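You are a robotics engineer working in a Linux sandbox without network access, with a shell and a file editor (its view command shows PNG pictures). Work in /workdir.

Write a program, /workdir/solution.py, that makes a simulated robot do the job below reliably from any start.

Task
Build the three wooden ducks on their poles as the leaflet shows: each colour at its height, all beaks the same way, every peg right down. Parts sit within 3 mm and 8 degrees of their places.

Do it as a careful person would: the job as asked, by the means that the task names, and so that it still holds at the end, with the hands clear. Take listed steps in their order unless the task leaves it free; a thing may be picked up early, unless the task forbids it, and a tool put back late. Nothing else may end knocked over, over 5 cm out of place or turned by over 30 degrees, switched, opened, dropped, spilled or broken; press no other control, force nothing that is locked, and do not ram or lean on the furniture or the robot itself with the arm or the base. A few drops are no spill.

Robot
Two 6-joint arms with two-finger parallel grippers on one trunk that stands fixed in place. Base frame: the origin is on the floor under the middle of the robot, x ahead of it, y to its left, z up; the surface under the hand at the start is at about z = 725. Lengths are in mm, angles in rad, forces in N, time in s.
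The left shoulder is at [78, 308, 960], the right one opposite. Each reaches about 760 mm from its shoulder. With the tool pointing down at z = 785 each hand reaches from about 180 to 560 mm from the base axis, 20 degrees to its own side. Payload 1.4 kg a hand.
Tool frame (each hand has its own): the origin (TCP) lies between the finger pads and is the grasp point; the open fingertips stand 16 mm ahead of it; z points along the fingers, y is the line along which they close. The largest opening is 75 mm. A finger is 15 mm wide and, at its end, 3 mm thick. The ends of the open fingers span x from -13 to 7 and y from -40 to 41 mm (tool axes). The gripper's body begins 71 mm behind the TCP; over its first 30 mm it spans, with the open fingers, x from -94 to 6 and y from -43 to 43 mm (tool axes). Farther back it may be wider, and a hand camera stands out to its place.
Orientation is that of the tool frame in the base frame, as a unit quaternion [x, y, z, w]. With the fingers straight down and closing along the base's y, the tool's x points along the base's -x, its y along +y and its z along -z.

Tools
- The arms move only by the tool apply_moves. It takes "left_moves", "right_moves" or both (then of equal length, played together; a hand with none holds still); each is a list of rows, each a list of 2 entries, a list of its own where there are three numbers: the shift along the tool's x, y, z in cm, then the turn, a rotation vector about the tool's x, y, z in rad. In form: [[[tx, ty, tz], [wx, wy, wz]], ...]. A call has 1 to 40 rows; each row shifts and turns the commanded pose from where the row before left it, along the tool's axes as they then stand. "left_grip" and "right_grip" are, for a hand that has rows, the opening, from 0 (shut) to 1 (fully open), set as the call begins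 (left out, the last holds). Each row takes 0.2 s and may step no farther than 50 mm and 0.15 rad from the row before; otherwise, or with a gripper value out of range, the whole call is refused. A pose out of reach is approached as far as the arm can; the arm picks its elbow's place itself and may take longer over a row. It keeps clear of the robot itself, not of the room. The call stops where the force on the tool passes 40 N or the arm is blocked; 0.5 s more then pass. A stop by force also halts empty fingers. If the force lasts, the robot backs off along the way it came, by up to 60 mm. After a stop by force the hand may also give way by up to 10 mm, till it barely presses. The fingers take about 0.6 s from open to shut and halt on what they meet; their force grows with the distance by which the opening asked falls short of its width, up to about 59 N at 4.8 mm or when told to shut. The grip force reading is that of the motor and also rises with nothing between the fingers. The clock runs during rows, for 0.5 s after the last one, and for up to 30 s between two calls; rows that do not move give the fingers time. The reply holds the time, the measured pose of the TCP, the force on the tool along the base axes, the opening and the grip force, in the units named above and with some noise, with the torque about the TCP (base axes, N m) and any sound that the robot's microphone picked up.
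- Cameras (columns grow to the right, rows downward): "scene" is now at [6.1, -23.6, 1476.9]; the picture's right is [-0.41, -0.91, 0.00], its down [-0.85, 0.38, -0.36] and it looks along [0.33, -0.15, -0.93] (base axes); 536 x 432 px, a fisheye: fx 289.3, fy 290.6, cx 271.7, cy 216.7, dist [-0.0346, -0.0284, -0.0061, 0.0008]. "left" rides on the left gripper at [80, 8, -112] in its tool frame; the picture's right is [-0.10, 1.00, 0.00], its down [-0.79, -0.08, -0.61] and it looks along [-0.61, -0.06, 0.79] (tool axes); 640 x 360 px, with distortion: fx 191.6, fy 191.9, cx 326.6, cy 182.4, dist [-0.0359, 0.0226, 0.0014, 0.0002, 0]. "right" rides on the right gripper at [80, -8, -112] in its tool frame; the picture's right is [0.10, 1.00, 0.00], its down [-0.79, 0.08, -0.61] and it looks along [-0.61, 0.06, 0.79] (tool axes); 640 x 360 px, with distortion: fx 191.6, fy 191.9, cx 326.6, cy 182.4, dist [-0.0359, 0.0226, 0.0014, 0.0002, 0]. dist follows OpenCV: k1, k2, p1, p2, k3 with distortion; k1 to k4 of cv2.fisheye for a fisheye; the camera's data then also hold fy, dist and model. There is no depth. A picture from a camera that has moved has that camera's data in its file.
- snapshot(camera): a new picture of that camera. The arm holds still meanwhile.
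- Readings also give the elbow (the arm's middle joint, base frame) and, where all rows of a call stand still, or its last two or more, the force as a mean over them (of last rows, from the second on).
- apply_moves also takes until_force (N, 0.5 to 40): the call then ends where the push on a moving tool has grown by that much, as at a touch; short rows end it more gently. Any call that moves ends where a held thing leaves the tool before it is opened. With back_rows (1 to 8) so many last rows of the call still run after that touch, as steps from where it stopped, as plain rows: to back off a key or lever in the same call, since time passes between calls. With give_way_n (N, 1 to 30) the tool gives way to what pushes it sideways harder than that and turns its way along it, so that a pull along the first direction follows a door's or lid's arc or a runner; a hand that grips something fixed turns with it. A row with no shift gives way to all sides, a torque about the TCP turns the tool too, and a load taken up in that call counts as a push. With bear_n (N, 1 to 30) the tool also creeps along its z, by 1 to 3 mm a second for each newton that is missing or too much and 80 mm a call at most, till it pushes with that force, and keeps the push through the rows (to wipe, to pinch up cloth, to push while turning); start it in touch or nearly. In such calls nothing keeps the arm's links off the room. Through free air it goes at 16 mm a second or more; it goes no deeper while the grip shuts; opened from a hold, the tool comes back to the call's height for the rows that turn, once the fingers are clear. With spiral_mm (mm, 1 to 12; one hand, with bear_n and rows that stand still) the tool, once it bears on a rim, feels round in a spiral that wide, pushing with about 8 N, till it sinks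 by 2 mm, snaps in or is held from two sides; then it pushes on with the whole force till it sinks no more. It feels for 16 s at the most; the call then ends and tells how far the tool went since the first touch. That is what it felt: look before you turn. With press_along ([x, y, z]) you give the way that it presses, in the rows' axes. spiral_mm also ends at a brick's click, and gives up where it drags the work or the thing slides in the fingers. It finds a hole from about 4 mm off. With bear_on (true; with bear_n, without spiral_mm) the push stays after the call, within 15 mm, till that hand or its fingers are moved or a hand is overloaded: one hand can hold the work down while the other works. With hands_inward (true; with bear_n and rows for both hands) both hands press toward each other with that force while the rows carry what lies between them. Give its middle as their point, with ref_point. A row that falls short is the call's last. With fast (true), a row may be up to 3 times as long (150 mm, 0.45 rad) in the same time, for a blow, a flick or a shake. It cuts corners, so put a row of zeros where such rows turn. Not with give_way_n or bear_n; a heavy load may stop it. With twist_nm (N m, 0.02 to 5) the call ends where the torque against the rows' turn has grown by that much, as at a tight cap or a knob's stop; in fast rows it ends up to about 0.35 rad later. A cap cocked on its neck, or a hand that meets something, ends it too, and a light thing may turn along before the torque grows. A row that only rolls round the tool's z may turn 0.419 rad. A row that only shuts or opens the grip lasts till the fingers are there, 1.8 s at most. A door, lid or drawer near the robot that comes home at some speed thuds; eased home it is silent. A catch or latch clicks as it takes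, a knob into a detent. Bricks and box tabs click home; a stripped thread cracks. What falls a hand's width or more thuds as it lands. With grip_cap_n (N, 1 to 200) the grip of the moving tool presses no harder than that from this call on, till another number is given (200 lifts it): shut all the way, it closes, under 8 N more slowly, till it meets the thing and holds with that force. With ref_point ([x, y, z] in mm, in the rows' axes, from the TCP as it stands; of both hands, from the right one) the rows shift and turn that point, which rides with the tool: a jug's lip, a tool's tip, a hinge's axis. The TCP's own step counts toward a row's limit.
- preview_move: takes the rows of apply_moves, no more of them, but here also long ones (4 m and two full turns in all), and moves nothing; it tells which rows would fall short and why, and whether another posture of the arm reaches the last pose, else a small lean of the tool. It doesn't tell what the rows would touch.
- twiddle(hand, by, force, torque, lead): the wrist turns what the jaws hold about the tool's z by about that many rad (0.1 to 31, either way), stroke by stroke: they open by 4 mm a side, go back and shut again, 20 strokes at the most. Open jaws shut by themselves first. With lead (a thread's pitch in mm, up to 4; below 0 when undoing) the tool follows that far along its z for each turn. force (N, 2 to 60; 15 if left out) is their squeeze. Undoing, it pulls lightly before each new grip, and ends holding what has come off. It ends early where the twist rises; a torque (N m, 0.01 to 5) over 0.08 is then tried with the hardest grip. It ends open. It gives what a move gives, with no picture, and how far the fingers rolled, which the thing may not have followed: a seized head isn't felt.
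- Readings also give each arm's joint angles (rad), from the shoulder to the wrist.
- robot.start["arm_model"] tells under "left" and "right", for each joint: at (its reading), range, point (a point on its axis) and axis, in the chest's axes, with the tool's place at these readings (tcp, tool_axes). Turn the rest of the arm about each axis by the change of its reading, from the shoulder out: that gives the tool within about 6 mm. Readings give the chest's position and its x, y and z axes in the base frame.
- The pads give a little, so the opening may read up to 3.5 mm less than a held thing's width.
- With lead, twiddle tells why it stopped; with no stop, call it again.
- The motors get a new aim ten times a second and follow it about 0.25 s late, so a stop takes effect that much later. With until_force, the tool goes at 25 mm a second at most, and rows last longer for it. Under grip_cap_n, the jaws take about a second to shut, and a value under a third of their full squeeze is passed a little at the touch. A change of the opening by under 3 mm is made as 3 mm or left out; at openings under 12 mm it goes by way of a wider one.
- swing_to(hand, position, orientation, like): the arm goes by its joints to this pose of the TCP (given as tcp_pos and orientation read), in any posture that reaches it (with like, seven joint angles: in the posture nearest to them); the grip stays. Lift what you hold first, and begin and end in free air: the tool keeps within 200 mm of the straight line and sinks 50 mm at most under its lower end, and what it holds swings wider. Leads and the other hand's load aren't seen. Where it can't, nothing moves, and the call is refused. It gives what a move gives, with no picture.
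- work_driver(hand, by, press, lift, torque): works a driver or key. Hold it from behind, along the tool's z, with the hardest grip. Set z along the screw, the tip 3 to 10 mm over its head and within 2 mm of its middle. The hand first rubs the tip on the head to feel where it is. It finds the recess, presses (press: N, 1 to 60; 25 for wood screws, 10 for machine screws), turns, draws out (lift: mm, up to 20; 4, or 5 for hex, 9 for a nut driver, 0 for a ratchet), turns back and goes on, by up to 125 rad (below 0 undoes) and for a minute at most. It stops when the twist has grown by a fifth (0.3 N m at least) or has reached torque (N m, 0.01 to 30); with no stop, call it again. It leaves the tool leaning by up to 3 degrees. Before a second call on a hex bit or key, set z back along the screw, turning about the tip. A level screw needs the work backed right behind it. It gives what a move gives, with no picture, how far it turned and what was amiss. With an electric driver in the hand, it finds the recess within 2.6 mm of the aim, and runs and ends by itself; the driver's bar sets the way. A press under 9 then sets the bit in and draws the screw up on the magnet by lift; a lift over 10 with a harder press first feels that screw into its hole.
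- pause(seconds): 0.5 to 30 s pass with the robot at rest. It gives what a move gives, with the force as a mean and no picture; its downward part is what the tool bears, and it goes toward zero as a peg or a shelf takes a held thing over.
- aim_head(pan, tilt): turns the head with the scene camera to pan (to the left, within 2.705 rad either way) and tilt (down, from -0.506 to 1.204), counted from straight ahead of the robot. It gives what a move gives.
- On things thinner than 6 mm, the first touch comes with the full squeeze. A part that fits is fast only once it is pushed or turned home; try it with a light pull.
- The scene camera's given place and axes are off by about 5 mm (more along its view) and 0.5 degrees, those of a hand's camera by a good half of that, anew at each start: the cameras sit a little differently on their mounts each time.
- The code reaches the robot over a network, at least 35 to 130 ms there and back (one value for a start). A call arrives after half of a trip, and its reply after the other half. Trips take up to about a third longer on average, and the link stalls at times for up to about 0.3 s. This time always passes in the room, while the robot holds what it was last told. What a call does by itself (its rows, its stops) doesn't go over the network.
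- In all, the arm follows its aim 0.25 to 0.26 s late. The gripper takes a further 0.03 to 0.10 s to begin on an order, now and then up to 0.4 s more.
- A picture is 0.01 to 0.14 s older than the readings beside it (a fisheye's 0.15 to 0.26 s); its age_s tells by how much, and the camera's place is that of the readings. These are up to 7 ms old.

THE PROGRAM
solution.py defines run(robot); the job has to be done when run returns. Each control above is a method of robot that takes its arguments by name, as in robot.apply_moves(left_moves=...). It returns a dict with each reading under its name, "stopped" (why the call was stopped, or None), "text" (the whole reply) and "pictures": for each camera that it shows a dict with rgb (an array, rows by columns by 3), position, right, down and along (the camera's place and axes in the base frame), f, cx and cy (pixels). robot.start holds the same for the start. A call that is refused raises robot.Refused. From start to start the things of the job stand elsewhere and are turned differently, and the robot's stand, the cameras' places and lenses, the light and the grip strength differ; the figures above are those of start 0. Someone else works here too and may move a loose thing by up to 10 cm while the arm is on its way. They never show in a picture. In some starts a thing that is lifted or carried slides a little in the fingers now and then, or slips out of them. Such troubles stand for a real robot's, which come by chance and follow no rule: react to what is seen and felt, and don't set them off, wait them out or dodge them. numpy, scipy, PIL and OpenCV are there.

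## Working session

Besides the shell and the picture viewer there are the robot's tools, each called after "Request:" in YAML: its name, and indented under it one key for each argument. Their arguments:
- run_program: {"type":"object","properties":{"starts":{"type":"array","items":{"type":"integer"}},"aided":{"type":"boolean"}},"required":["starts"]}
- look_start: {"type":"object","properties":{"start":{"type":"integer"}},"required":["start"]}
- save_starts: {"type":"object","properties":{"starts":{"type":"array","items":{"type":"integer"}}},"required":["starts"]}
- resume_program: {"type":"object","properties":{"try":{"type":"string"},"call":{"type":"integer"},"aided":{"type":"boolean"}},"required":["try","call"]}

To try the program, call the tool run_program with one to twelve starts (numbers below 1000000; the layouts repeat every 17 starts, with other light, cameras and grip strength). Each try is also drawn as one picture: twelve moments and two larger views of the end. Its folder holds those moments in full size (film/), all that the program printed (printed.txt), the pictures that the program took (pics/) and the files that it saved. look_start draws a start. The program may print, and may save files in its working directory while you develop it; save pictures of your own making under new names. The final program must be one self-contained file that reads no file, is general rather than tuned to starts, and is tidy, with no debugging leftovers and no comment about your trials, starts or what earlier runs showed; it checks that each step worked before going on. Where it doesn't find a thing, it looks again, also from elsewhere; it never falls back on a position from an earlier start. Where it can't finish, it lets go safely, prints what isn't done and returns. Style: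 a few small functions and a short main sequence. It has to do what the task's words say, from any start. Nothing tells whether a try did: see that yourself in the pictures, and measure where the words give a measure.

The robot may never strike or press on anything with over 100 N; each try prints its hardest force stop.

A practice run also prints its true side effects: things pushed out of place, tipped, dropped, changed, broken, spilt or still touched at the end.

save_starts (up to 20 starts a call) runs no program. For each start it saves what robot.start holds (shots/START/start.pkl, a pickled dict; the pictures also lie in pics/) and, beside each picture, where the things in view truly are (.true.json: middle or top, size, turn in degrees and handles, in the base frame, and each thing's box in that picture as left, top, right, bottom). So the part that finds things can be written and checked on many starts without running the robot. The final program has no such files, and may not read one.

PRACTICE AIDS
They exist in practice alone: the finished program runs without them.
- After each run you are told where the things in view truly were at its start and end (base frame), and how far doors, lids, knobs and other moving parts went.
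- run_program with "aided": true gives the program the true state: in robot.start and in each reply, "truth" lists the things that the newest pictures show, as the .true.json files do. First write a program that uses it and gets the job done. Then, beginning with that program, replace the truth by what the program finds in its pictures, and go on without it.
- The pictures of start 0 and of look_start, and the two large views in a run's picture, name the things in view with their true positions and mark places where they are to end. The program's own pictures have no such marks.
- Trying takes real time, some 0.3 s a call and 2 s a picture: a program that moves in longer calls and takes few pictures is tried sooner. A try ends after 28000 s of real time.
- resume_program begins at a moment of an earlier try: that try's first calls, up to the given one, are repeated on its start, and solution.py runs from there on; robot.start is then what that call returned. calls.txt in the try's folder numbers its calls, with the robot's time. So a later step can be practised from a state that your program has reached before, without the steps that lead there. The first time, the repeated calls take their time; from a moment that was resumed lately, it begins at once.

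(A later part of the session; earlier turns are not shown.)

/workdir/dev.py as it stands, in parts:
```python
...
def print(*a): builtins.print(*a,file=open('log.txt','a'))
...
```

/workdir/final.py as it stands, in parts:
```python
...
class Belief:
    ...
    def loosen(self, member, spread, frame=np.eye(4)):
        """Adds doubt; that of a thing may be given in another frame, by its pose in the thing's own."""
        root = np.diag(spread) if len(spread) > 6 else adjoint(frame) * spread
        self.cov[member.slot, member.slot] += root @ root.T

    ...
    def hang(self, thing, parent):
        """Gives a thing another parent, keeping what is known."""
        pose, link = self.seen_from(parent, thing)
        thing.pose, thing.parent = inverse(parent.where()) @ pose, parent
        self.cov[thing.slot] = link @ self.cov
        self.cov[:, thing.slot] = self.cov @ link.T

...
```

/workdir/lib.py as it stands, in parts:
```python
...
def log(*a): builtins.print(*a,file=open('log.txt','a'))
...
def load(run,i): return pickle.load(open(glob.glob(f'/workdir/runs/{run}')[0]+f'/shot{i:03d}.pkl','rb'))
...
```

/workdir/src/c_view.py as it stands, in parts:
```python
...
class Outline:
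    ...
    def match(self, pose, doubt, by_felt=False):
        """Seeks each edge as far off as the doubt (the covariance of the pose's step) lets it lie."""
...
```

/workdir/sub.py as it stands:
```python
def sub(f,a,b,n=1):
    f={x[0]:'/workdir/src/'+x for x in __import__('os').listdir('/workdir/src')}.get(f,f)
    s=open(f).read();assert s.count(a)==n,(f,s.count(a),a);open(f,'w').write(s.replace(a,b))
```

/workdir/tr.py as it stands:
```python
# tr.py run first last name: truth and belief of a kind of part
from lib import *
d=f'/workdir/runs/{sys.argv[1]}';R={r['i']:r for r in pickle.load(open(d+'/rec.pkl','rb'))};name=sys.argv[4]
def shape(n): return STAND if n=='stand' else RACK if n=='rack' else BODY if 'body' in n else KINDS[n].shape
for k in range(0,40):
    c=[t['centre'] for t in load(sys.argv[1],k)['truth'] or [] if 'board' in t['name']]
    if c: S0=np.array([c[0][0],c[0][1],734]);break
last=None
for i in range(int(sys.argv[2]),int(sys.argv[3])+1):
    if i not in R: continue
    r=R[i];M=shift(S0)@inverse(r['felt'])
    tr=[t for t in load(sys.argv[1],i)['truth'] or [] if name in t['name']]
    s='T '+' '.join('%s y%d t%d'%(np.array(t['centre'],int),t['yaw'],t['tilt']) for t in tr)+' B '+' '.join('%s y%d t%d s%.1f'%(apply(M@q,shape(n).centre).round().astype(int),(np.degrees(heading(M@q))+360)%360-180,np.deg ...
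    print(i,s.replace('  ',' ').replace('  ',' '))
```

View /workdir/runs/044_start91/film.png

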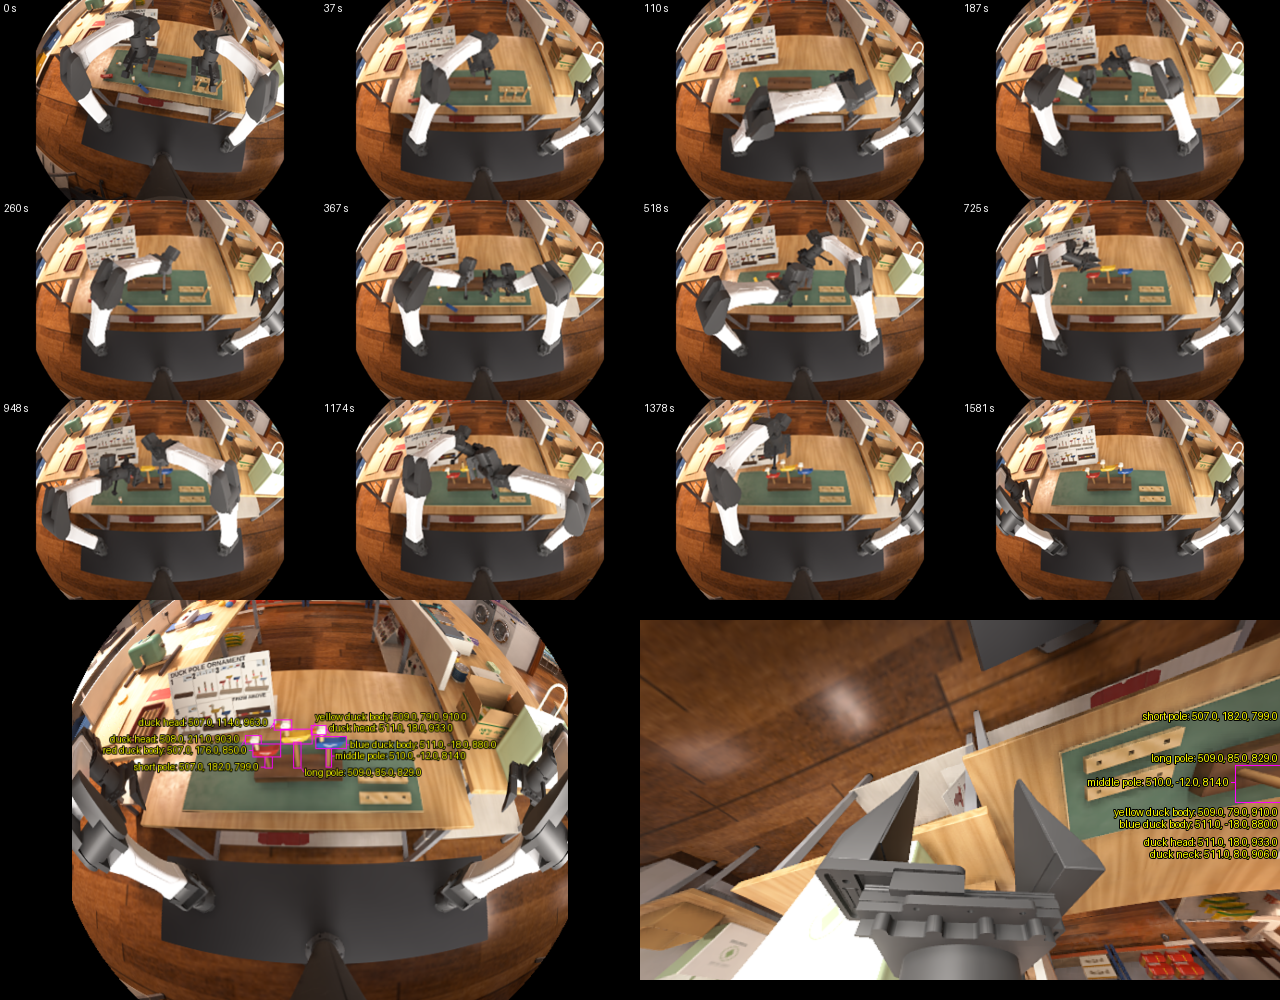

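```bash
cd /workdir; grep -n "after\|PICK\|MISHAP\|seat \|LOST" runs/044_start91/log.txt | sed -n 14,70p | cut -c1-150; grep -h "  after" runs/044*/log.txt | awk '{gsub(/[\[\]]/,""); print}' | sort -k5 -n | awk '{print $2,$3,$4,$5,$6,$7,$8}' | (head -8; echo ...; tail -8)
```

```text
142:  after 0.70 [ 0.02 -0.06  0.6   0.13 -0.02  0.24]
143:PICK blue body right cost 1.3 level 0 skew 0.00 at [-5.85  0.   18.97] z [ 0.55  0.54 -0.64] call 191
164:  seat [ 0.87  0.23 -6.54] [-2.61 -2.42 -0.26]
167:  seat [  0.88  -0.03 -10.47] [-2.67 -1.4  -0.43]
169:  after 0.84 [ 0.01 -0.18  0.69  0.08 -0.05 -1.43]
170:PICK yellow body left cost 0.9 level 0 skew 0.00 at [ 5.85  0.   21.97] z [ 0.57  0.31 -0.76] call 227
191:  seat [  0.29   0.31 -10.14] [-2.09  0.98 -1.38]
193:  after 0.68 [-0.   -0.09  2.21  0.07  0.01 -1.62]
198:PICK yellow body left cost 2.5 level 0 skew 0.00 at [24.97  0.   17.85] z [-0.01 -0.77 -0.63] call 262
221:  seat [ -0.2   -0.44 -10.15] [-2.22  0.23 -1.43]
223:  after 0.88 [ 0.07  0.05  2.1   0.   -0.07 -1.54]
227:PICK yellow body left cost 2.6 level 1 skew 0.00 at [21.11  0.   20.55] z [ 0.01 -0.34 -0.94] call 300
248:  seat [ -0.3   -0.06 -10.47] [-1.6   2.09 -1.85]
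250:  after 0.83 [-0.01  0.02  0.84  0.05 -0.05 -1.82]
251:PICK neck left cost 0.2 level 0 skew 0.00 at [-5.73  0.   26.73] z [ 0.7  -0.11 -0.71] call 329
272:  seat [-0.5   0.17 -9.34] [-1.26 -1.46 -0.03]
274:  after 0.76 [ 0.02  0.17  1.01 -0.05  0.02  0.68]
275:PICK neck right cost 0.9 level 0 skew 0.00 at [-5.73  0.   26.73] z [ 0.69 -0.15 -0.71] call 359
299:  seat [-0.39 -0.35 -9.  ] [-1.66 -2.71  0.98]
301:  after 0.79 [ 0.08  0.06  0.24 -0.03 -0.01  2.04]
302:PICK neck right cost 2.1 level 0 skew 0.00 at [  0.   -13.14  11.48] z [-0.26  0.05 -0.96] call 393
327:  seat [-1.71 -0.31 -9.51] [-0.04  0.15 -3.35]
329:  after 0.78 [ 0.1   0.18  0.61  0.   -0.07 -4.01]
330:PICK head left cost 0.8 level 0 skew 0.00 at [ 9.1   6.2  15.91] z [ 0.78 -0.06 -0.62] call 426
354:  seat [-0.85 -0.37 -9.31] [-0.24 -0.74  2.27]
356:  after 0.73 [-0.08 -0.01  0.69  0.04  0.    1.96]
357:PICK head left cost 0.8 level 0 skew 0.00 at [ 7.74  0.   16.99] z [ 0.69  0.32 -0.65] call 457
386:  seat [ 0.88  0.09 -7.35] [-1.73  0.64  0.41]
388:  after 0.84 [-0.    0.02  0.92 -0.01  0.    0.38]
389:PICK head left cost 2.3 level 1 skew 0.00 at [-5.05  0.   19.25] z [-0.1   0.12 -0.99] call 492
406:PICK head left cost 1.1 level 0 skew 0.00 at [ 7.74  0.   16.99] z [ 0.35  0.67 -0.65] call 517
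438:  seat [ 0.8   0.8  -9.76] [-2.46 -0.92  0.25]
441:  after 0.82 [ 0.57 -0.06  4.15 -0.12 -0.53  0.81]
446:PICK head left cost 2.1 level 0 skew 0.00 at [ 9.1   7.01 14.75] z [ 0.84  0.07 -0.53] call 559
449:MISHAP the head has moved call 561
450:PICK head left cost 2.0 level 0 skew 0.00 at [ 9.1   5.55 15.61] z [ 0.48  0.07 -0.88] call 562
453:MISHAP the head has moved call 564
454:PICK head right cost 2.1 level 0 skew 0.00 at [ 9.1  10.43  9.8 ] z [ 0.92  0.09 -0.38] call 565
457:MISHAP the head has moved call 568
458:PICK head left cost 1.9 level 0 skew 0.00 at [ 9.1 11.1  6. ] z [ 0.99  0.1  -0.05] call 569
461:MISHAP the head has moved call 572
462:PICK head right cost 2.8 level 1 skew 0.00 at [ 9.1  10.93  4.07] z [0.99 0.06 0.11] call 573
486:  seat [ 0.13  0.03 -9.43] [ 1.52 -0.55  0.16]
488:  after 0.80 [ 0.02  0.03  0.66 -0.05  0.02  0.05]
0.72 0.11 0.12 -0.55 -0.04 0.06 1.35
0.88 -0.01 0.04 -0.39 0.02 -0.02 1.06
0.87 -0.06 -0.09 -0.37 -0. 0. 1.26
0.71 -0.07 0.01 -0.33 0.01 -0.03 -1.33
0.70 0.03 -0.1 -0.2 -0.05 -0.13 -1.14
0.78 0.14 0.29 -0.11 -0.11 -0.03 1.
0.89 -0. 0.05 -0.11 0.08 0.05 -1.09
0.79 -0.12 -0.14 -0.09 -0.07 0.14 -0.82
...
```

```bash
cd /workdir; sed -n '186,197p;430,462p' runs/044_start91/log.txt | cut -c1-170; python3 tr.py 044_start91 96 125 "yellow body" | cut -c1-150;  grep -h "  after" runs/044*/log.txt | tr -d '[]' | awk '{print $5}' | sort -n | tr '\n' ' '
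```

```text
  hover 0 [ 1.98 -1.34  5.23] [0.11 0.6  0.  ] [-0.39 -0.07 -1.44]
    lean [-1.67  3.36 -4.5 ]
  pressed [  1.49   0.33 -10.61]
      again yellow body 0.67 -> 0.73 176 -> 189
    shot 108 rl [-0.  0. -0.] [-1.4 -0.7 -0.2] felt 0.86 stand 0.99 long pol 0.85 yellow b 0.67 t 1.4
  seat [  0.29   0.31 -10.14] [-2.09  0.98 -1.38]
    shot 110 rl [ 0.   0.1 -0. ] [-0.5 -0.9 -0.3] felt 0.80 stand 0.86 yellow b 0.68 t 0.6
  after 0.68 [-0.   -0.09  2.21  0.07  0.01 -1.62]
      again yellow body 0.68 -> 0.50 69 -> 58
    shot 112 l [0.1 1.9 0.5] felt 0.99 stand 0.72 yellow b 0.68 t 0.8
      again yellow body 0.58 -> 0.77 114 -> 163
    shot 113 l [-0.6  1.2 -0.3] felt 0.96 stand 0.95 yellow b 0.77 t 1.2
  hover 3 [ 1.35 -2.49  4.44] [ 0.4  -0.93  0.  ] [-0.4   0.22 -1.59]
    lean [-0.9   1.39 -2.97]
    stir [ 0.8   2.84 -6.56]
  pressed [  3.94  -1.06 -10.44]
      again head 0.65 -> 0.65 76 -> 77
      again neck 0.57 -> 0.64 67 -> 76
      again yellow body 0.56 -> 0.77 122 -> 177
    shot 242 rl [-0.  0.  0.] [-0.4  0.4  0.2] felt 0.99 stand 0.96 long pol 0.90 yellow b 0.77 head 0.72 neck 0.76 t 3.1
  seat [ 0.8   0.8  -9.76] [-2.46 -0.92  0.25]
      again head 0.50 -> 0.82 90 -> 142
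    shot 244 rl [-0.  0.  0.] [-0.1  0.2 -0.8] felt 0.97 stand 0.91 head 0.82 t 1.5
  after 0.82 [ 0.57 -0.06  4.15 -0.12 -0.53  0.81]
      again head 0.17 -> 0.39 21 -> 47
    shot 246 l [-1.  -2.1 -1.4] felt 0.99 stand 0.88 head 0.17 t 1.2
      again head 0.17 -> 0.69 21 -> 80
    shot 247 l [-1.   0.4  0.5] felt 0.96 stand 0.90 head 0.69 t 1.8
PICK head left cost 2.1 level 0 skew 0.00 at [ 9.1   7.01 14.75] z [ 0.84  0.07 -0.53] call 559
      again head 0.22 -> 0.52 22 -> 54
    shot 248 l [-1.2  0.4 -0.7] head 0.52 t 0.9
MISHAP the head has moved call 561
PICK head left cost 2.0 level 0 skew 0.00 at [ 9.1   5.55 15.61] z [ 0.48  0.07 -0.88] call 562
      again head 0.09 -> 0.72 10 -> 81
    shot 249 l [-0.6 -2.  -1. ] felt 1.00 stand 0.95 head 0.72 t 1.4
MISHAP the head has moved call 564
PICK head right cost 2.1 level 0 skew 0.00 at [ 9.1  10.43  9.8 ] z [ 0.92  0.09 -0.38] call 565
      again head 0.26 -> 0.58 21 -> 51
    shot 250 r [0.9 0.4 2.9] head 0.58 t 0.8
MISHAP the head has moved call 568
PICK head left cost 1.9 level 0 skew 0.00 at [ 9.1 11.1  6. ] z [ 0.99  0.1  -0.05] call 569
      again head 0.20 -> 0.42 21 -> 37
    shot 251 l [-0.3  0.4 -0.6] head 0.42 t 0.8
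MISHAP the head has moved call 572
PICK head right cost 2.8 level 1 skew 0.00 at [ 9.1  10.93  4.07] z [0.99 0.06 0.11] call 573
96 T B [519 314 750] y28 t0 s0.9
97 T B [519 314 750] y28 t0 s0.9
98 T B [519 314 750] y28 t0 s0.8
99 T B [519 314 750] y28 t0 s0.7
100 T B [519 314 750] y28 t0 s0.7
101 T B [520 312 751] y28 t0 s0.8
102 T B [505 89 951] y-88 t1 s0.7
103 T B [505 89 951] y-88 t1 s0.7
104 T B [512 78 935] y-88 t1 s0.8
105 T B [512 78 935] y-88 t1 s0.8
106 T B [510 79 927] y-88 t0 s0.8
107 T B [510 79 927] y-88 t0 s0.8
108 T B [512 79 912] y-87 t0 s0.7
109 T B [512 79 912] y-87 t0 s0.7
110 T B [509 80 912] y-88 t0 s0.7
111 T B [509 80 912] y-88 t0 s0.7
112 T B [509 80 912] y-88 t0 s0.7
113 T B [508 79 912] y-88 t2 s0.8
114 T B [508 79 912] y-88 t2 s0.9
115 T B [508 79 912] y-88 t2 s0.8
116 T B [508 79 911] y-88 t0 s0.8
117 T B [508 79 911] y-88 t0 s0.9
118 T B [507 79 912] y-89 t0 s1.0
119 T B [508 81 942] y-88 t0 s0.9
120 T B [508 81 942] y-88 t0 s0.9
121 T B [513 82 937] y-87 t0 s0.8
122 T B [513 82 937] y-87 t0 s0.8
123 T B [510 80 924] y-88 t0 s0.9
124 T B [510 80 924] y-88 t0 s0.9
125 T B [510 79 912] y-88 t1 s0.8
-0.55 -0.39 -0.37 -0.33 -0.2 -0.11 -0.11 -0.09 -0.08 -0.07 0.08 0.1 0.13 0.14 0.16 0.18 0.18 0.2 0.22 0.23 0.24 0.24 0.26 0.27 0.28 0.28 0.28 0.3 0.3 0.3 0.31 0.32 0.33 0.33 0.33 0.34 0.34 0.34 0.35 0.37 0.37 0.4 0.44 0.45 0.45 0.45 0.47 0.47 0.48 0.5 0.52 0.52 0.53 0.53 0.54 0.55 0.59 0.6 0.6 0.61 0.62 0.62 0.66 0.66 0.66 0.67 0.68 0.69 0.69 0.7 0.7 0.71 0.72 0.72 0.72 0.73 0.74 0.75 0.75 0.76 0.83 0.84 0.84 0.87 0.91 0.92 0.94 1. 1.01 1.01 1.19 1.21 1.35 1.4 1.44 1.73 2.1 2.21 2.9 4.15 
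```

```bash
cd /workdir; sed -i "s/if name in t\['name'\]\]/if name in t['name'].replace('duck ','')]/" tr.py; python3 tr.py 044_start91 106 142 "yellow body" | cut -c1-150; python3 tr.py 044_start91 240 256 "head" | cut -c1-250; grep -n "after 0.* 2\.9\|after 0.* 1\.73\|after 0.* 1\.4" runs/044*/log.txt | cut -c1-140
```

```text
106 T [510 78 926] y-89 t1 B [510 79 927] y-88 t0 s0.8
107 T [510 78 926] y-89 t1 B [510 79 927] y-88 t0 s0.8
108 T [512 77 911] y-89 t1 B [512 79 912] y-87 t0 s0.7
109 T [512 77 911] y-89 t1 B [512 79 912] y-87 t0 s0.7
110 T [509 79 910] y-89 t0 B [509 80 912] y-88 t0 s0.7
111 T [509 79 910] y-89 t0 B [509 80 912] y-88 t0 s0.7
112 T [509 79 910] y-89 t0 B [509 80 912] y-88 t0 s0.7
113 T [509 79 910] y-89 t0 B [508 79 912] y-88 t2 s0.8
114 T [509 79 910] y-89 t0 B [508 79 912] y-88 t2 s0.9
115 T [509 79 910] y-89 t0 B [508 79 912] y-88 t2 s0.8
116 T [509 79 910] y-89 t0 B [508 79 911] y-88 t0 s0.8
117 T [509 79 910] y-89 t0 B [508 79 911] y-88 t0 s0.9
118 T [508 79 911] y-89 t1 B [507 79 912] y-89 t0 s1.0
119 T [508 80 942] y-89 t1 B [508 81 942] y-88 t0 s0.9
120 T [508 80 942] y-89 t1 B [508 81 942] y-88 t0 s0.9
121 T [514 81 937] y-88 t1 B [513 82 937] y-87 t0 s0.8
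122 T [514 81 937] y-88 t1 B [513 82 937] y-87 t0 s0.8
123 T [510 79 924] y-88 t1 B [510 80 924] y-88 t0 s0.9
124 T [510 79 924] y-88 t1 B [510 80 924] y-88 t0 s0.9
125 T [511 78 911] y-89 t1 B [510 79 912] y-88 t1 s0.8
126 T [511 78 911] y-89 t1 B [510 79 912] y-88 t1 s0.8
127 T [509 79 910] y-89 t0 B [509 80 912] y-88 t0 s0.9
128 T [509 79 910] y-89 t0 B [509 80 912] y-88 t0 s0.9
129 T [509 79 910] y-89 t0 B [509 80 912] y-88 t0 s0.5
130 T [509 79 910] y-89 t0 B [509 80 912] y-88 t0 s0.8
131 T [509 79 910] y-89 t0 B [509 80 912] y-88 t0 s1.0
132 T [509 79 910] y-89 t0 B [509 80 912] y-88 t0 s0.9
133 T [509 79 910] y-89 t0 B [509 80 912] y-88 t0 s0.9
134 T [509 79 910] y-88 t0 B [509 80 911] y-88 t1 s1.0
135 T [509 81 940] y-88 t1 B [509 81 941] y-88 t0 s0.8
136 T [509 81 940] y-88 t1 B [509 81 941] y-88 t0 s0.8
137 T [514 80 934] y-88 t2 B [514 81 935] y-87 t0 s0.8
138 T [514 80 934] y-88 t2 B [514 81 935] y-87 t0 s0.8
139 T [511 78 926] y-88 t2 B [511 78 926] y-87 t0 s0.8
140 T [511 78 926] y-88 t2 B [511 78 926] y-87 t0 s0.8
141 T [511 78 911] y-88 t2 B [511 78 912] y-88 t1 s0.9
142 T [511 78 911] y-88 t2 B [511 78 912] y-88 t1 s0.9
240 T [508 211 903] y-90 t0 [511 18 933] y-90 t0 [508 113 978] y-87 t1 B [508 211 904] y-88 t0 s0.3 [507 111 980] y-87 t0 s0.8 [510 16 934] y-90 t0 s0.3
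241 T [508 211 903] y-90 t0 [511 18 933] y-90 t0 [508 113 978] y-87 t1 B [508 211 904] y-88 t0 s0.3 [507 111 980] y-87 t0 s0.8 [510 16 934] y-90 t0 s0.3
242 T [508 211 903] y-90 t0 [511 17 934] y-89 t4 [512 113 963] y-88 t2 B [507 211 904] y-88 t0 s0.3 [512 113 966] y-87 t2 s0.7 [511 16 934] y-90 t0 s0.2
243 T [508 211 903] y-90 t0 [511 17 934] y-89 t4 [512 113 963] y-88 t2 B [507 211 904] y-88 t0 s0.3 [512 113 966] y-87 t2 s0.7 [511 16 934] y-90 t0 s0.2
244 T [508 211 903] y-90 t0 [511 18 933] y-89 t0 [508 114 963] y-87 t0 B [507 211 904] y-88 t0 s0.3 [507 114 968] y-87 t0 s0.8 [511 16 934] y-90 t0 s0.3
245 T [508 211 903] y-90 t0 [511 18 933] y-89 t0 [508 114 963] y-87 t0 B [507 211 904] y-88 t0 s0.3 [507 114 968] y-87 t0 s0.8 [511 16 934] y-90 t0 s0.3
246 T [508 211 903] y-90 t0 [511 18 933] y-89 t0 [508 114 963] y-87 t0 B [507 211 904] y-88 t0 s0.6 [507 114 968] y-87 t0 s0.2 [511 16 934] y-90 t0 s0.7
247 T [508 211 903] y-90 t0 [511 18 933] y-89 t0 [508 114 963] y-87 t0 B [507 211 904] y-88 t0 s0.9 [504 114 968] y-85 t2 s0.7 [511 16 934] y-90 t0 s0.7
248 T [508 211 903] y-90 t0 [511 18 933] y-89 t0 [508 114 963] y-87 t0 B [507 211 904] y-88 t0 s0.9 [498 114 967] y-84 t1 s0.5 [511 16 934] y-90 t0 s0.8
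249 T [508 211 903] y-90 t0 [511 18 933] y-89 t0 [508 114 963] y-87 t0 B [508 211 903] y-89 t0 s0.9 [504 114 967] y-85 t2 s0.7 [511 16 933] y-89 t0 s0.9
250 T [508 211 903] y-90 t0 [511 18 933] y-89 t0 [508 114 963] y-87 t0 B [507 211 903] y-88 t0 s0.8 [492 111 966] y-84 t3 s0.6 [511 16 933] y-89 t0 s0.9
251 T [508 211 903] y-90 t0 [511 18 933] y-89 t0 [508 114 963] y-87 t0 B [506 113 965] y-86 t4 s0.4 [511 16 934] y-90 t0 s0.8
252 T [508 211 903] y-90 t0 [511 18 933] y-89 t0 [508 114 963] y-87 t0 B [507 211 903] y-88 t0 s0.7 [511 113 965] y-88 t2 s0.7 [511 16 933] y-89 t0 s0.8
253 T [508 211 903] y-90 t0 [511 18 933] y-89 t0 [508 114 963] y-87 t0 B [506 211 903] y-87 t0 s0.8 [510 113 965] y-88 t3 s0.7 [511 16 933] y-89 t0 s0.8
254 T [508 211 903] y-90 t0 [511 18 933] y-89 t0 [508 114 963] y-87 t0 B [507 211 903] y-88 t0 s0.8 [509 113 965] y-88 t3 s0.8 [511 16 933] y-89 t0 s0.8
255 T [508 211 903] y-90 t0 [511 18 933] y-89 t0 [508 116 963] y-88 t0 B [507 211 903] y-88 t0 s0.7 [509 114 965] y-88 t1 s0.9 [511 16 933] y-89 t0 s0.8
256 T [508 211 903] y-90 t0 [511 18 933] y-89 t0 [508 114 992] y-88 t2 B [507 210 904] y-88 t0 s0.8 [509 113 993] y-89 t0 s0.9 [511 15 934] y-89 t0 s0.7
runs/044_start100/log.txt:201:  after 0.79 [ 0.06  0.02  1.73  0.01 -0.1  -1.88]
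runs/044_start100/log.txt:312:  after 0.72 [-0.04  0.02  2.9  -0.04  0.04  3.59]
runs/044_start92/log.txt:627:  after 0.84 [ 0.04 -0.05  0.73 -0.01  0.01  1.41]
runs/044_start95/log.txt:309:  after 0.84 [-0.12 -0.06  1.44 -0.1  -0.02 -0.98]
runs/044_start95/log.txt:468:  after 0.65 [ 0.03 -0.    0.16  0.01  0.01  1.46]
runs/044_start99/log.txt:484:  after 0.58 [ 0.04  0.03  1.4  -0.03 -0.04 -0.14]
```

```bash
cd /workdir; python3 zo.py 044_start91 110,111,244,245,246,247,249,250 "head" 60 4 4; cat zo.py
```

```text
# zo.py run idxs name [size scale cols]: zoom on a thing's frame origin, raw and overlay
from lib import *
d=glob.glob(f'/workdir/runs/{sys.argv[1]}')[0];R={r['i']:r for r in pickle.load(open(d+'/rec.pkl','rb'))};name=sys.argv[3]
size,sc,cols=[int(v) for v in sys.argv[4:7]] if len(sys.argv)>4 else (60,6,4);ims=[]
def shape(n): return STAND if n=='stand' else RACK if n=='rack' else BODY if 'body' in n else KINDS[n].shape
for i in map(int,sys.argv[2].split(',')):
    r=R[i];p=load(sys.argv[1],i);v=View(p);v.pose=r['cam'];v.hands=[(s,q,1) for s,q in zip([FINGERS[-1],FINGERS[1],PALM]*2,r['hands'])]
    T=[Thing(n,shape(n),q) for n,q,_,_ in r['things']];c=[(q,pa) for n,q,pa,_ in r['things'] if n==name];c=([q for q,pa in c if pa in('left','right')] or [q for q,pa in c])[0]
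    u=v.project(c[:3,3]);ov=draw(v,T,T,sc);raw=cv2.resize(p['rgb'][:,:,::-1],None,fx=sc,fy=sc,interpolation=cv2.INTER_CUBIC)
    for im in (raw,ov):
        im=cv2.getRectSubPix(im,(size*sc,size*sc),tuple(map(float,(u+.5)*sc-.5)));cv2.putText(im,str(i),(5,22),0,.7,(0,255,255),2);ims.append(im)
tile(ims,cols)bash: 25360 Segmentation fault         python3 zo.py 044_start91 110,111,244,245,246,247,249,250 "head" 60 4 4
```

```bash
cd /workdir; cat > jam.py <<'EOF'
from lib import *
import re
good={'pole':(799,829,814),'body':(850,910,880),'neck':(876,936,906),'head':(903,963,933)}
for f in sorted(glob.glob('runs/0[34]*/log.txt')):
    run=f.split('/')[1];name=None
    for l in open(f):
        if l.startswith('PICK'): name=re.match(r'PICK (.*?) (left|right)',l)[1]
        m=re.match(r'\s+shot (\d+)',l)
        if m: shot=int(m[1])
        m=re.match(r'  after (\S+) \[(.*)\]',l)
        if m and name:
            z=float(m[2].split()[2]);k=name.split()[-1]
            try: T=load(run,shot)['truth'] or []
            except Exception: continue
            d=[min((t['centre'][2]-g for g in good[k]),key=abs) for t in T if name in t['name'].replace('duck ','') and t['centre'][2]>790]
            d=[x for x in d if abs(x)<14]
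            if d and (z>1.5 or max(d)>=2): print(run,shot,name,m[1],'seen %.1f'%z,'true',d)
EOF
python3 jam.py
```

```text
030_start8 123 yellow body 0.64 seen 1.5 true [0.0]
032_start6 101 blue body 0.81 seen 1.5 true [0.0]
035_start5 74 red body 0.79 seen 2.6 true [0.0]
035_start8 216 head 0.73 seen 1.6 true [0.0, 0.0, 0.0]
036_start34 62 long pole 0.50 seen 1.7 true [0.0]
036_start34 85 red body 0.71 seen 2.0 true [0.0]
036_start43 98 blue body 0.78 seen 1.5 true [0.0]
044_start100 117 yellow body 0.79 seen 1.7 true [0.0]
044_start100 186 head 0.72 seen 2.9 true [0.0]
044_start91 110 yellow body 0.68 seen 2.2 true [0.0]
044_start91 127 yellow body 0.88 seen 2.1 true [0.0]
044_start91 244 head 0.82 seen 4.2 true [0.0, 0.0, 0.0]
```

```bash
cd /workdir; cat > e2.py <<'EOF'
from sub import sub
sub('i','SEATED, PLACED = (1.8, 0.15), (3.2, 0.135)','SEATED, PLACED = (2.8, 0.15), (3.2, 0.135)')
sub('i','''        self.belief.hang(part, self.felt)
        part.seat, part.misses = None, DOUBTED
''','''        self.belief.hang(part, self.felt)
        self.belief.loosen(part, [0.5, 0.5, 3, 0.02, 0.02, 0.03])
        part.seat, part.misses = None, DOUBTED
''')
EOF
python3 e2.py; grep -n -B14 -A12 "held thing left" runs/044_start99/log.txt | head -40 | cut -c1-170; grep -n -B10 -A3 "MISHAP" runs/044_start95/log.txt | cut -c1-150; grep -n -B8 -A6 "MISHAP the head is not" runs/044_start9[29]/log.txt | cut -c18-170
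```

```text
238-    shot 153 l [-0.2  1.1 -0.3] felt 1.00 stand 0.94 blue bod 0.90 t 0.4
239-    shot 154 l [-0.3 -0.3 -0.3] felt 0.99 stand 0.91 blue bod 0.91 t 0.3
240-    shot 155 l [0.2 0.1 0.1] felt 1.00 stand 0.90 blue bod 0.87 t 0.3
241-  lowest 734.3450254776346
242-    shot 156 l [-0.7 -2.   0.2] felt 0.99 stand 0.70 blue bod 0.97 t 0.6
243-    shot 157 l [-1.  -0.7  0.2] felt 0.98 stand 0.90 blue bod 0.76 t 0.6
244-PICK blue body right cost 0.8 level 0 skew 0.00 at [23.27 12.9  11.65] z [-0.02  0.17 -0.98] call 370
245-    shot 158 r [ 1.5 -1.9  0.2] felt 0.99 stand 0.98 blue bod 0.98 t 0.4
246-    shot 159 r [ 0.5 -0.4  0.2] felt 0.99 stand 0.94 blue bod 0.93 t 0.4
247-    shot 160 r [ 0.3 -0.  -0.1] felt 0.99 stand 0.91 blue bod 0.95 t 0.3
248-  grasp miss [ 0.19 -0.42 -0.97] [-0.09 -0.24  0.13]
249-  width 23.5 23.3
250-    shot 161 r [-0.  -0.2 -0.2] felt 0.98 stand 0.85 blue bod 0.87 t 0.3
251-TO 0 cost 0.2 [559.23 -62.24 870.23] z [ 0.99 -0.15  0.  ] call 381
252:STOP apply_moves stopped in row 21 (right hand): the held thing left the tool; the commanded pose is now the measured one
253:TEXT 382 stopped in row 21 (right hand): the held thing left the tool; the commanded pose is now the measured one
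254:MISHAP the right arm did not get there: stopped in row 21 (right hand): the held thing left the tool; the commanded pose is now the measured one call 382
255-  LOST blue body
256-    shot 162 l [ 1.   1.9 -0.4] felt 0.98 stand 0.94 t 0.5
257-    shot 163 r [ 0.3 -0.5  0.6] felt 0.98 stand 0.94 t 0.4
258-    shot 164 r [ 0.6  2.8 -1.1] felt 0.99 stand 0.76 t 0.5
259-    shot 165 r [-1.2  1.8 -0.1] felt 0.99 stand 0.83 t 0.4
260-  found blue body 0.90 [483.17  11.79 750.29] 1.00
261-PICK blue body left cost 4.8 level 2 skew 0.00 at [ 4.55  0.   26.38] z [ 0.05 -0.5  -0.86] call 396
262-    shot 166 l [ 0.8  2.  -0.1] felt 0.99 stand 0.84 blue bod 0.83 t 0.5
263-    shot 167 l [-0.2  0.3 -0.4] felt 1.00 stand 0.79 blue bod 0.68 t 0.4
264-    shot 168 l [ 0.1  0.4 -0. ] felt 1.00 stand 0.85 blue bod 0.70 t 0.4
265-  grasp miss [-0.25  0.43 -0.24] [-0.24  0.11  0.03]
266-  width 21.4 21.8
113-  seat [ 0.09 -0.3  -8.92] [ 0.24 -0.22 -0.7 ]
114-      again stand 0.66 -> 0.69 194 -> 205
115-    shot 66 lr [-0.1 -0.1 -0.1] [ 0.7 -1.9 -0.8] felt 0.79 stand 0.66 long pol 0.77 t 2.0
116-  after 0.77 [-0.05  0.01  0.14 -0.03 -0.08 -0.28]
117-      again felt 0.27 -> 1.00 47 -> 213
118-    shot 68 l [ 6.3 -8.5 -1.3] felt 1.00 stand 0.95 blue bod 0.81 t 1.7
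119-    shot 69 l [ 1.5 -1.7 -1.4] felt 0.99 stand 0.81 blue bod 0.89 t 0.6
120-PICK red body left cost 3.1 level 2 skew 0.00 at [-4.55  0.   26.38] z [-0.04 -0.5  -0.87] call 166
121-      again red body 0.01 -> 0.09 3 -> 22
122-    shot 70 l [ 0.2  0.8 -1.4] felt 1.00 stand 0.81 red body 0.01 t 1.2
123:MISHAP the red body is not where it was call 168
124-      again red body 0.02 -> 0.08 4 -> 27
125-    shot 71 r [ 1.3 -0.4  1.3] felt 1.00 stand 0.83 red body 0.02 t 1.6
126-      again red body 0.03 -> 0.11 3 -> 33
--
473-    shot 261 l [ 0.6 -2.4  0.7] felt 0.98 stand 0.94 head 0.80 t 1.2
474-      again head 0.66 -> 0.63 49 -> 52
475-    shot 262 l [ 0.8 -0.9  0.6] felt 0.97 stand 0.94 head 0.66 t 1.1
476-  grasp miss [-0.15  0.77 -0.87] [-0.09 -0.39 -0.15]
477-  width 17.4 17.8
478-      again head 0.64 -> 0.70 34 -> 34
479-    shot 263 l [ 0.3 -0.4  0.4] felt 0.98 stand 0.94 head 0.64 t 1.1
480-TO 33 cost 3.1 [538.45 287.87 736.  ] z [ 0.37  0.11 -0.92] call 618
481-      again head 0.43 -> 0.94 22 -> 36
482-    shot 264 l [ 1.6 -2.2  2.5] felt 1.00 stand 0.86 head 0.94 t 0.7
483:MISHAP the head has slid in the fingers call 620
484-TO 380 cost 5.7 [490.87 -36.74 740.45] z [ 0.82 -0.38 -0.42] call 621
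485-      again head 0.68 -> 0.81 27 -> 43
486-    shot 265 l [ 3.8 -0.3  3.8] felt 0.94 stand 0.95 head 0.81 t 1.4
487:MISHAP the head has slid in the fingers call 623
488-TO 213 cost 5.4 [507.04 -12.87 736.  ] z [ 0.28 -0.18 -0.94] call 624
489-      again head 0.66 -> 0.86 37 -> 34
490-    shot 266 l [ 2.2 -2.1  2.1] felt 0.99 stand 0.89 head 0.66 t 1.2
log.txt-513-    shot 278 l [-0.1 -0.2  0. ] felt 1.00 stand 0.96 head 0.91 t 0.2
log.txt-514-  lowest 734.385762673732
log.txt-515-    shot 279 l [0.1 0.2 0.2] felt 1.00 stand 0.89 head 0.92 t 0.5
log.txt-516-    shot 280 l [-0.2 -0.9  0.9] felt 1.00 stand 0.97 head 0.94 t 0.6
log.txt-517-PICK head right cost 2.8 level 1 skew 0.00 at [ 9.1   6.2  15.91] z [ 0.79 -0.03 -0.62] call 667
log.txt-518-DEV left [-20.97  -5.27  41.84 -20.34 -44.21 -27.97]
log.txt-519-      again head 0.12 -> 0.20 12 -> 21
log.txt-520-    shot 281 r [-2.   1.  -0.5] felt 0.95 stand 0.96 head 0.12 t 1.2
log.txt:521:MISHAP the head is not where it was call 671
log.txt-522-      again stand 0.44 -> 0.84 15 -> 33
log.txt-523-      again head 0.00 -> 0.00 0 -> 0
log.txt-524-    shot 282 l [0.5 0.2 1. ] felt 1.00 stand 0.84 head 0.00 t 0.9
log.txt-525-DEV left [  8.35 -40.97  11.73 -11.31  -9.64  13.88]
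log.txt-526-      again head 0.00 -> 0.00 0 -> 0
log.txt-527-    shot 283 l [-0.2 -1.7 -1.3] felt 0.79 stand 0.88 head 0.00 t 1.6

log.txt-521-    shot 325 l [ 0.9 -0.2  0.2] felt 0.81 stand 0.87 head 0.90 t 0.7
log.txt-522-    shot 326 l [-0.1 -0.5 -0.4] felt 0.98 stand 0.79 head 0.86 t 0.3
log.txt-523-  lowest 734.0225015841942
log.txt-524-    shot 327 l [ 1.1 -0.   1. ] felt 0.98 stand 0.68 head 0.94 t 0.6
log.txt-525-    shot 328 l [ 0.1 -0.9  0.9] felt 0.98 stand 0.95 head 0.94 t 0.6
log.txt-526-PICK head right cost 3.0 level 1 skew 0.00 at [ 9.1   6.2  15.91] z [ 0.79  0.01 -0.62] call 780
log.txt-527-      again head 0.07 -> 0.11 7 -> 18
log.txt-528-    shot 329 r [2.2 1.5 2.2] felt 0.94 stand 0.84 head 0.07 t 1.2
log.txt:529:MISHAP the head is not where it was call 783
log.txt-530-      again head 0.01 -> 0.10 1 -> 14
log.txt-531-    shot 330 l [1.1 1.6 0.9] felt 0.93 stand 0.97 head 0.01 t 1.4
log.txt-532-      again head 0.01 -> 0.01 1 -> 1
log.txt-533-    shot 331 l [0.7 0.7 0.6] felt 1.00 stand 0.89 head 0.01 t 1.5
log.txt-534-  LOST head
log.txt-535-    shot 332 l [ 0.1 -2.5  0.8] felt 0.98 stand 0.95 t 0.5
```

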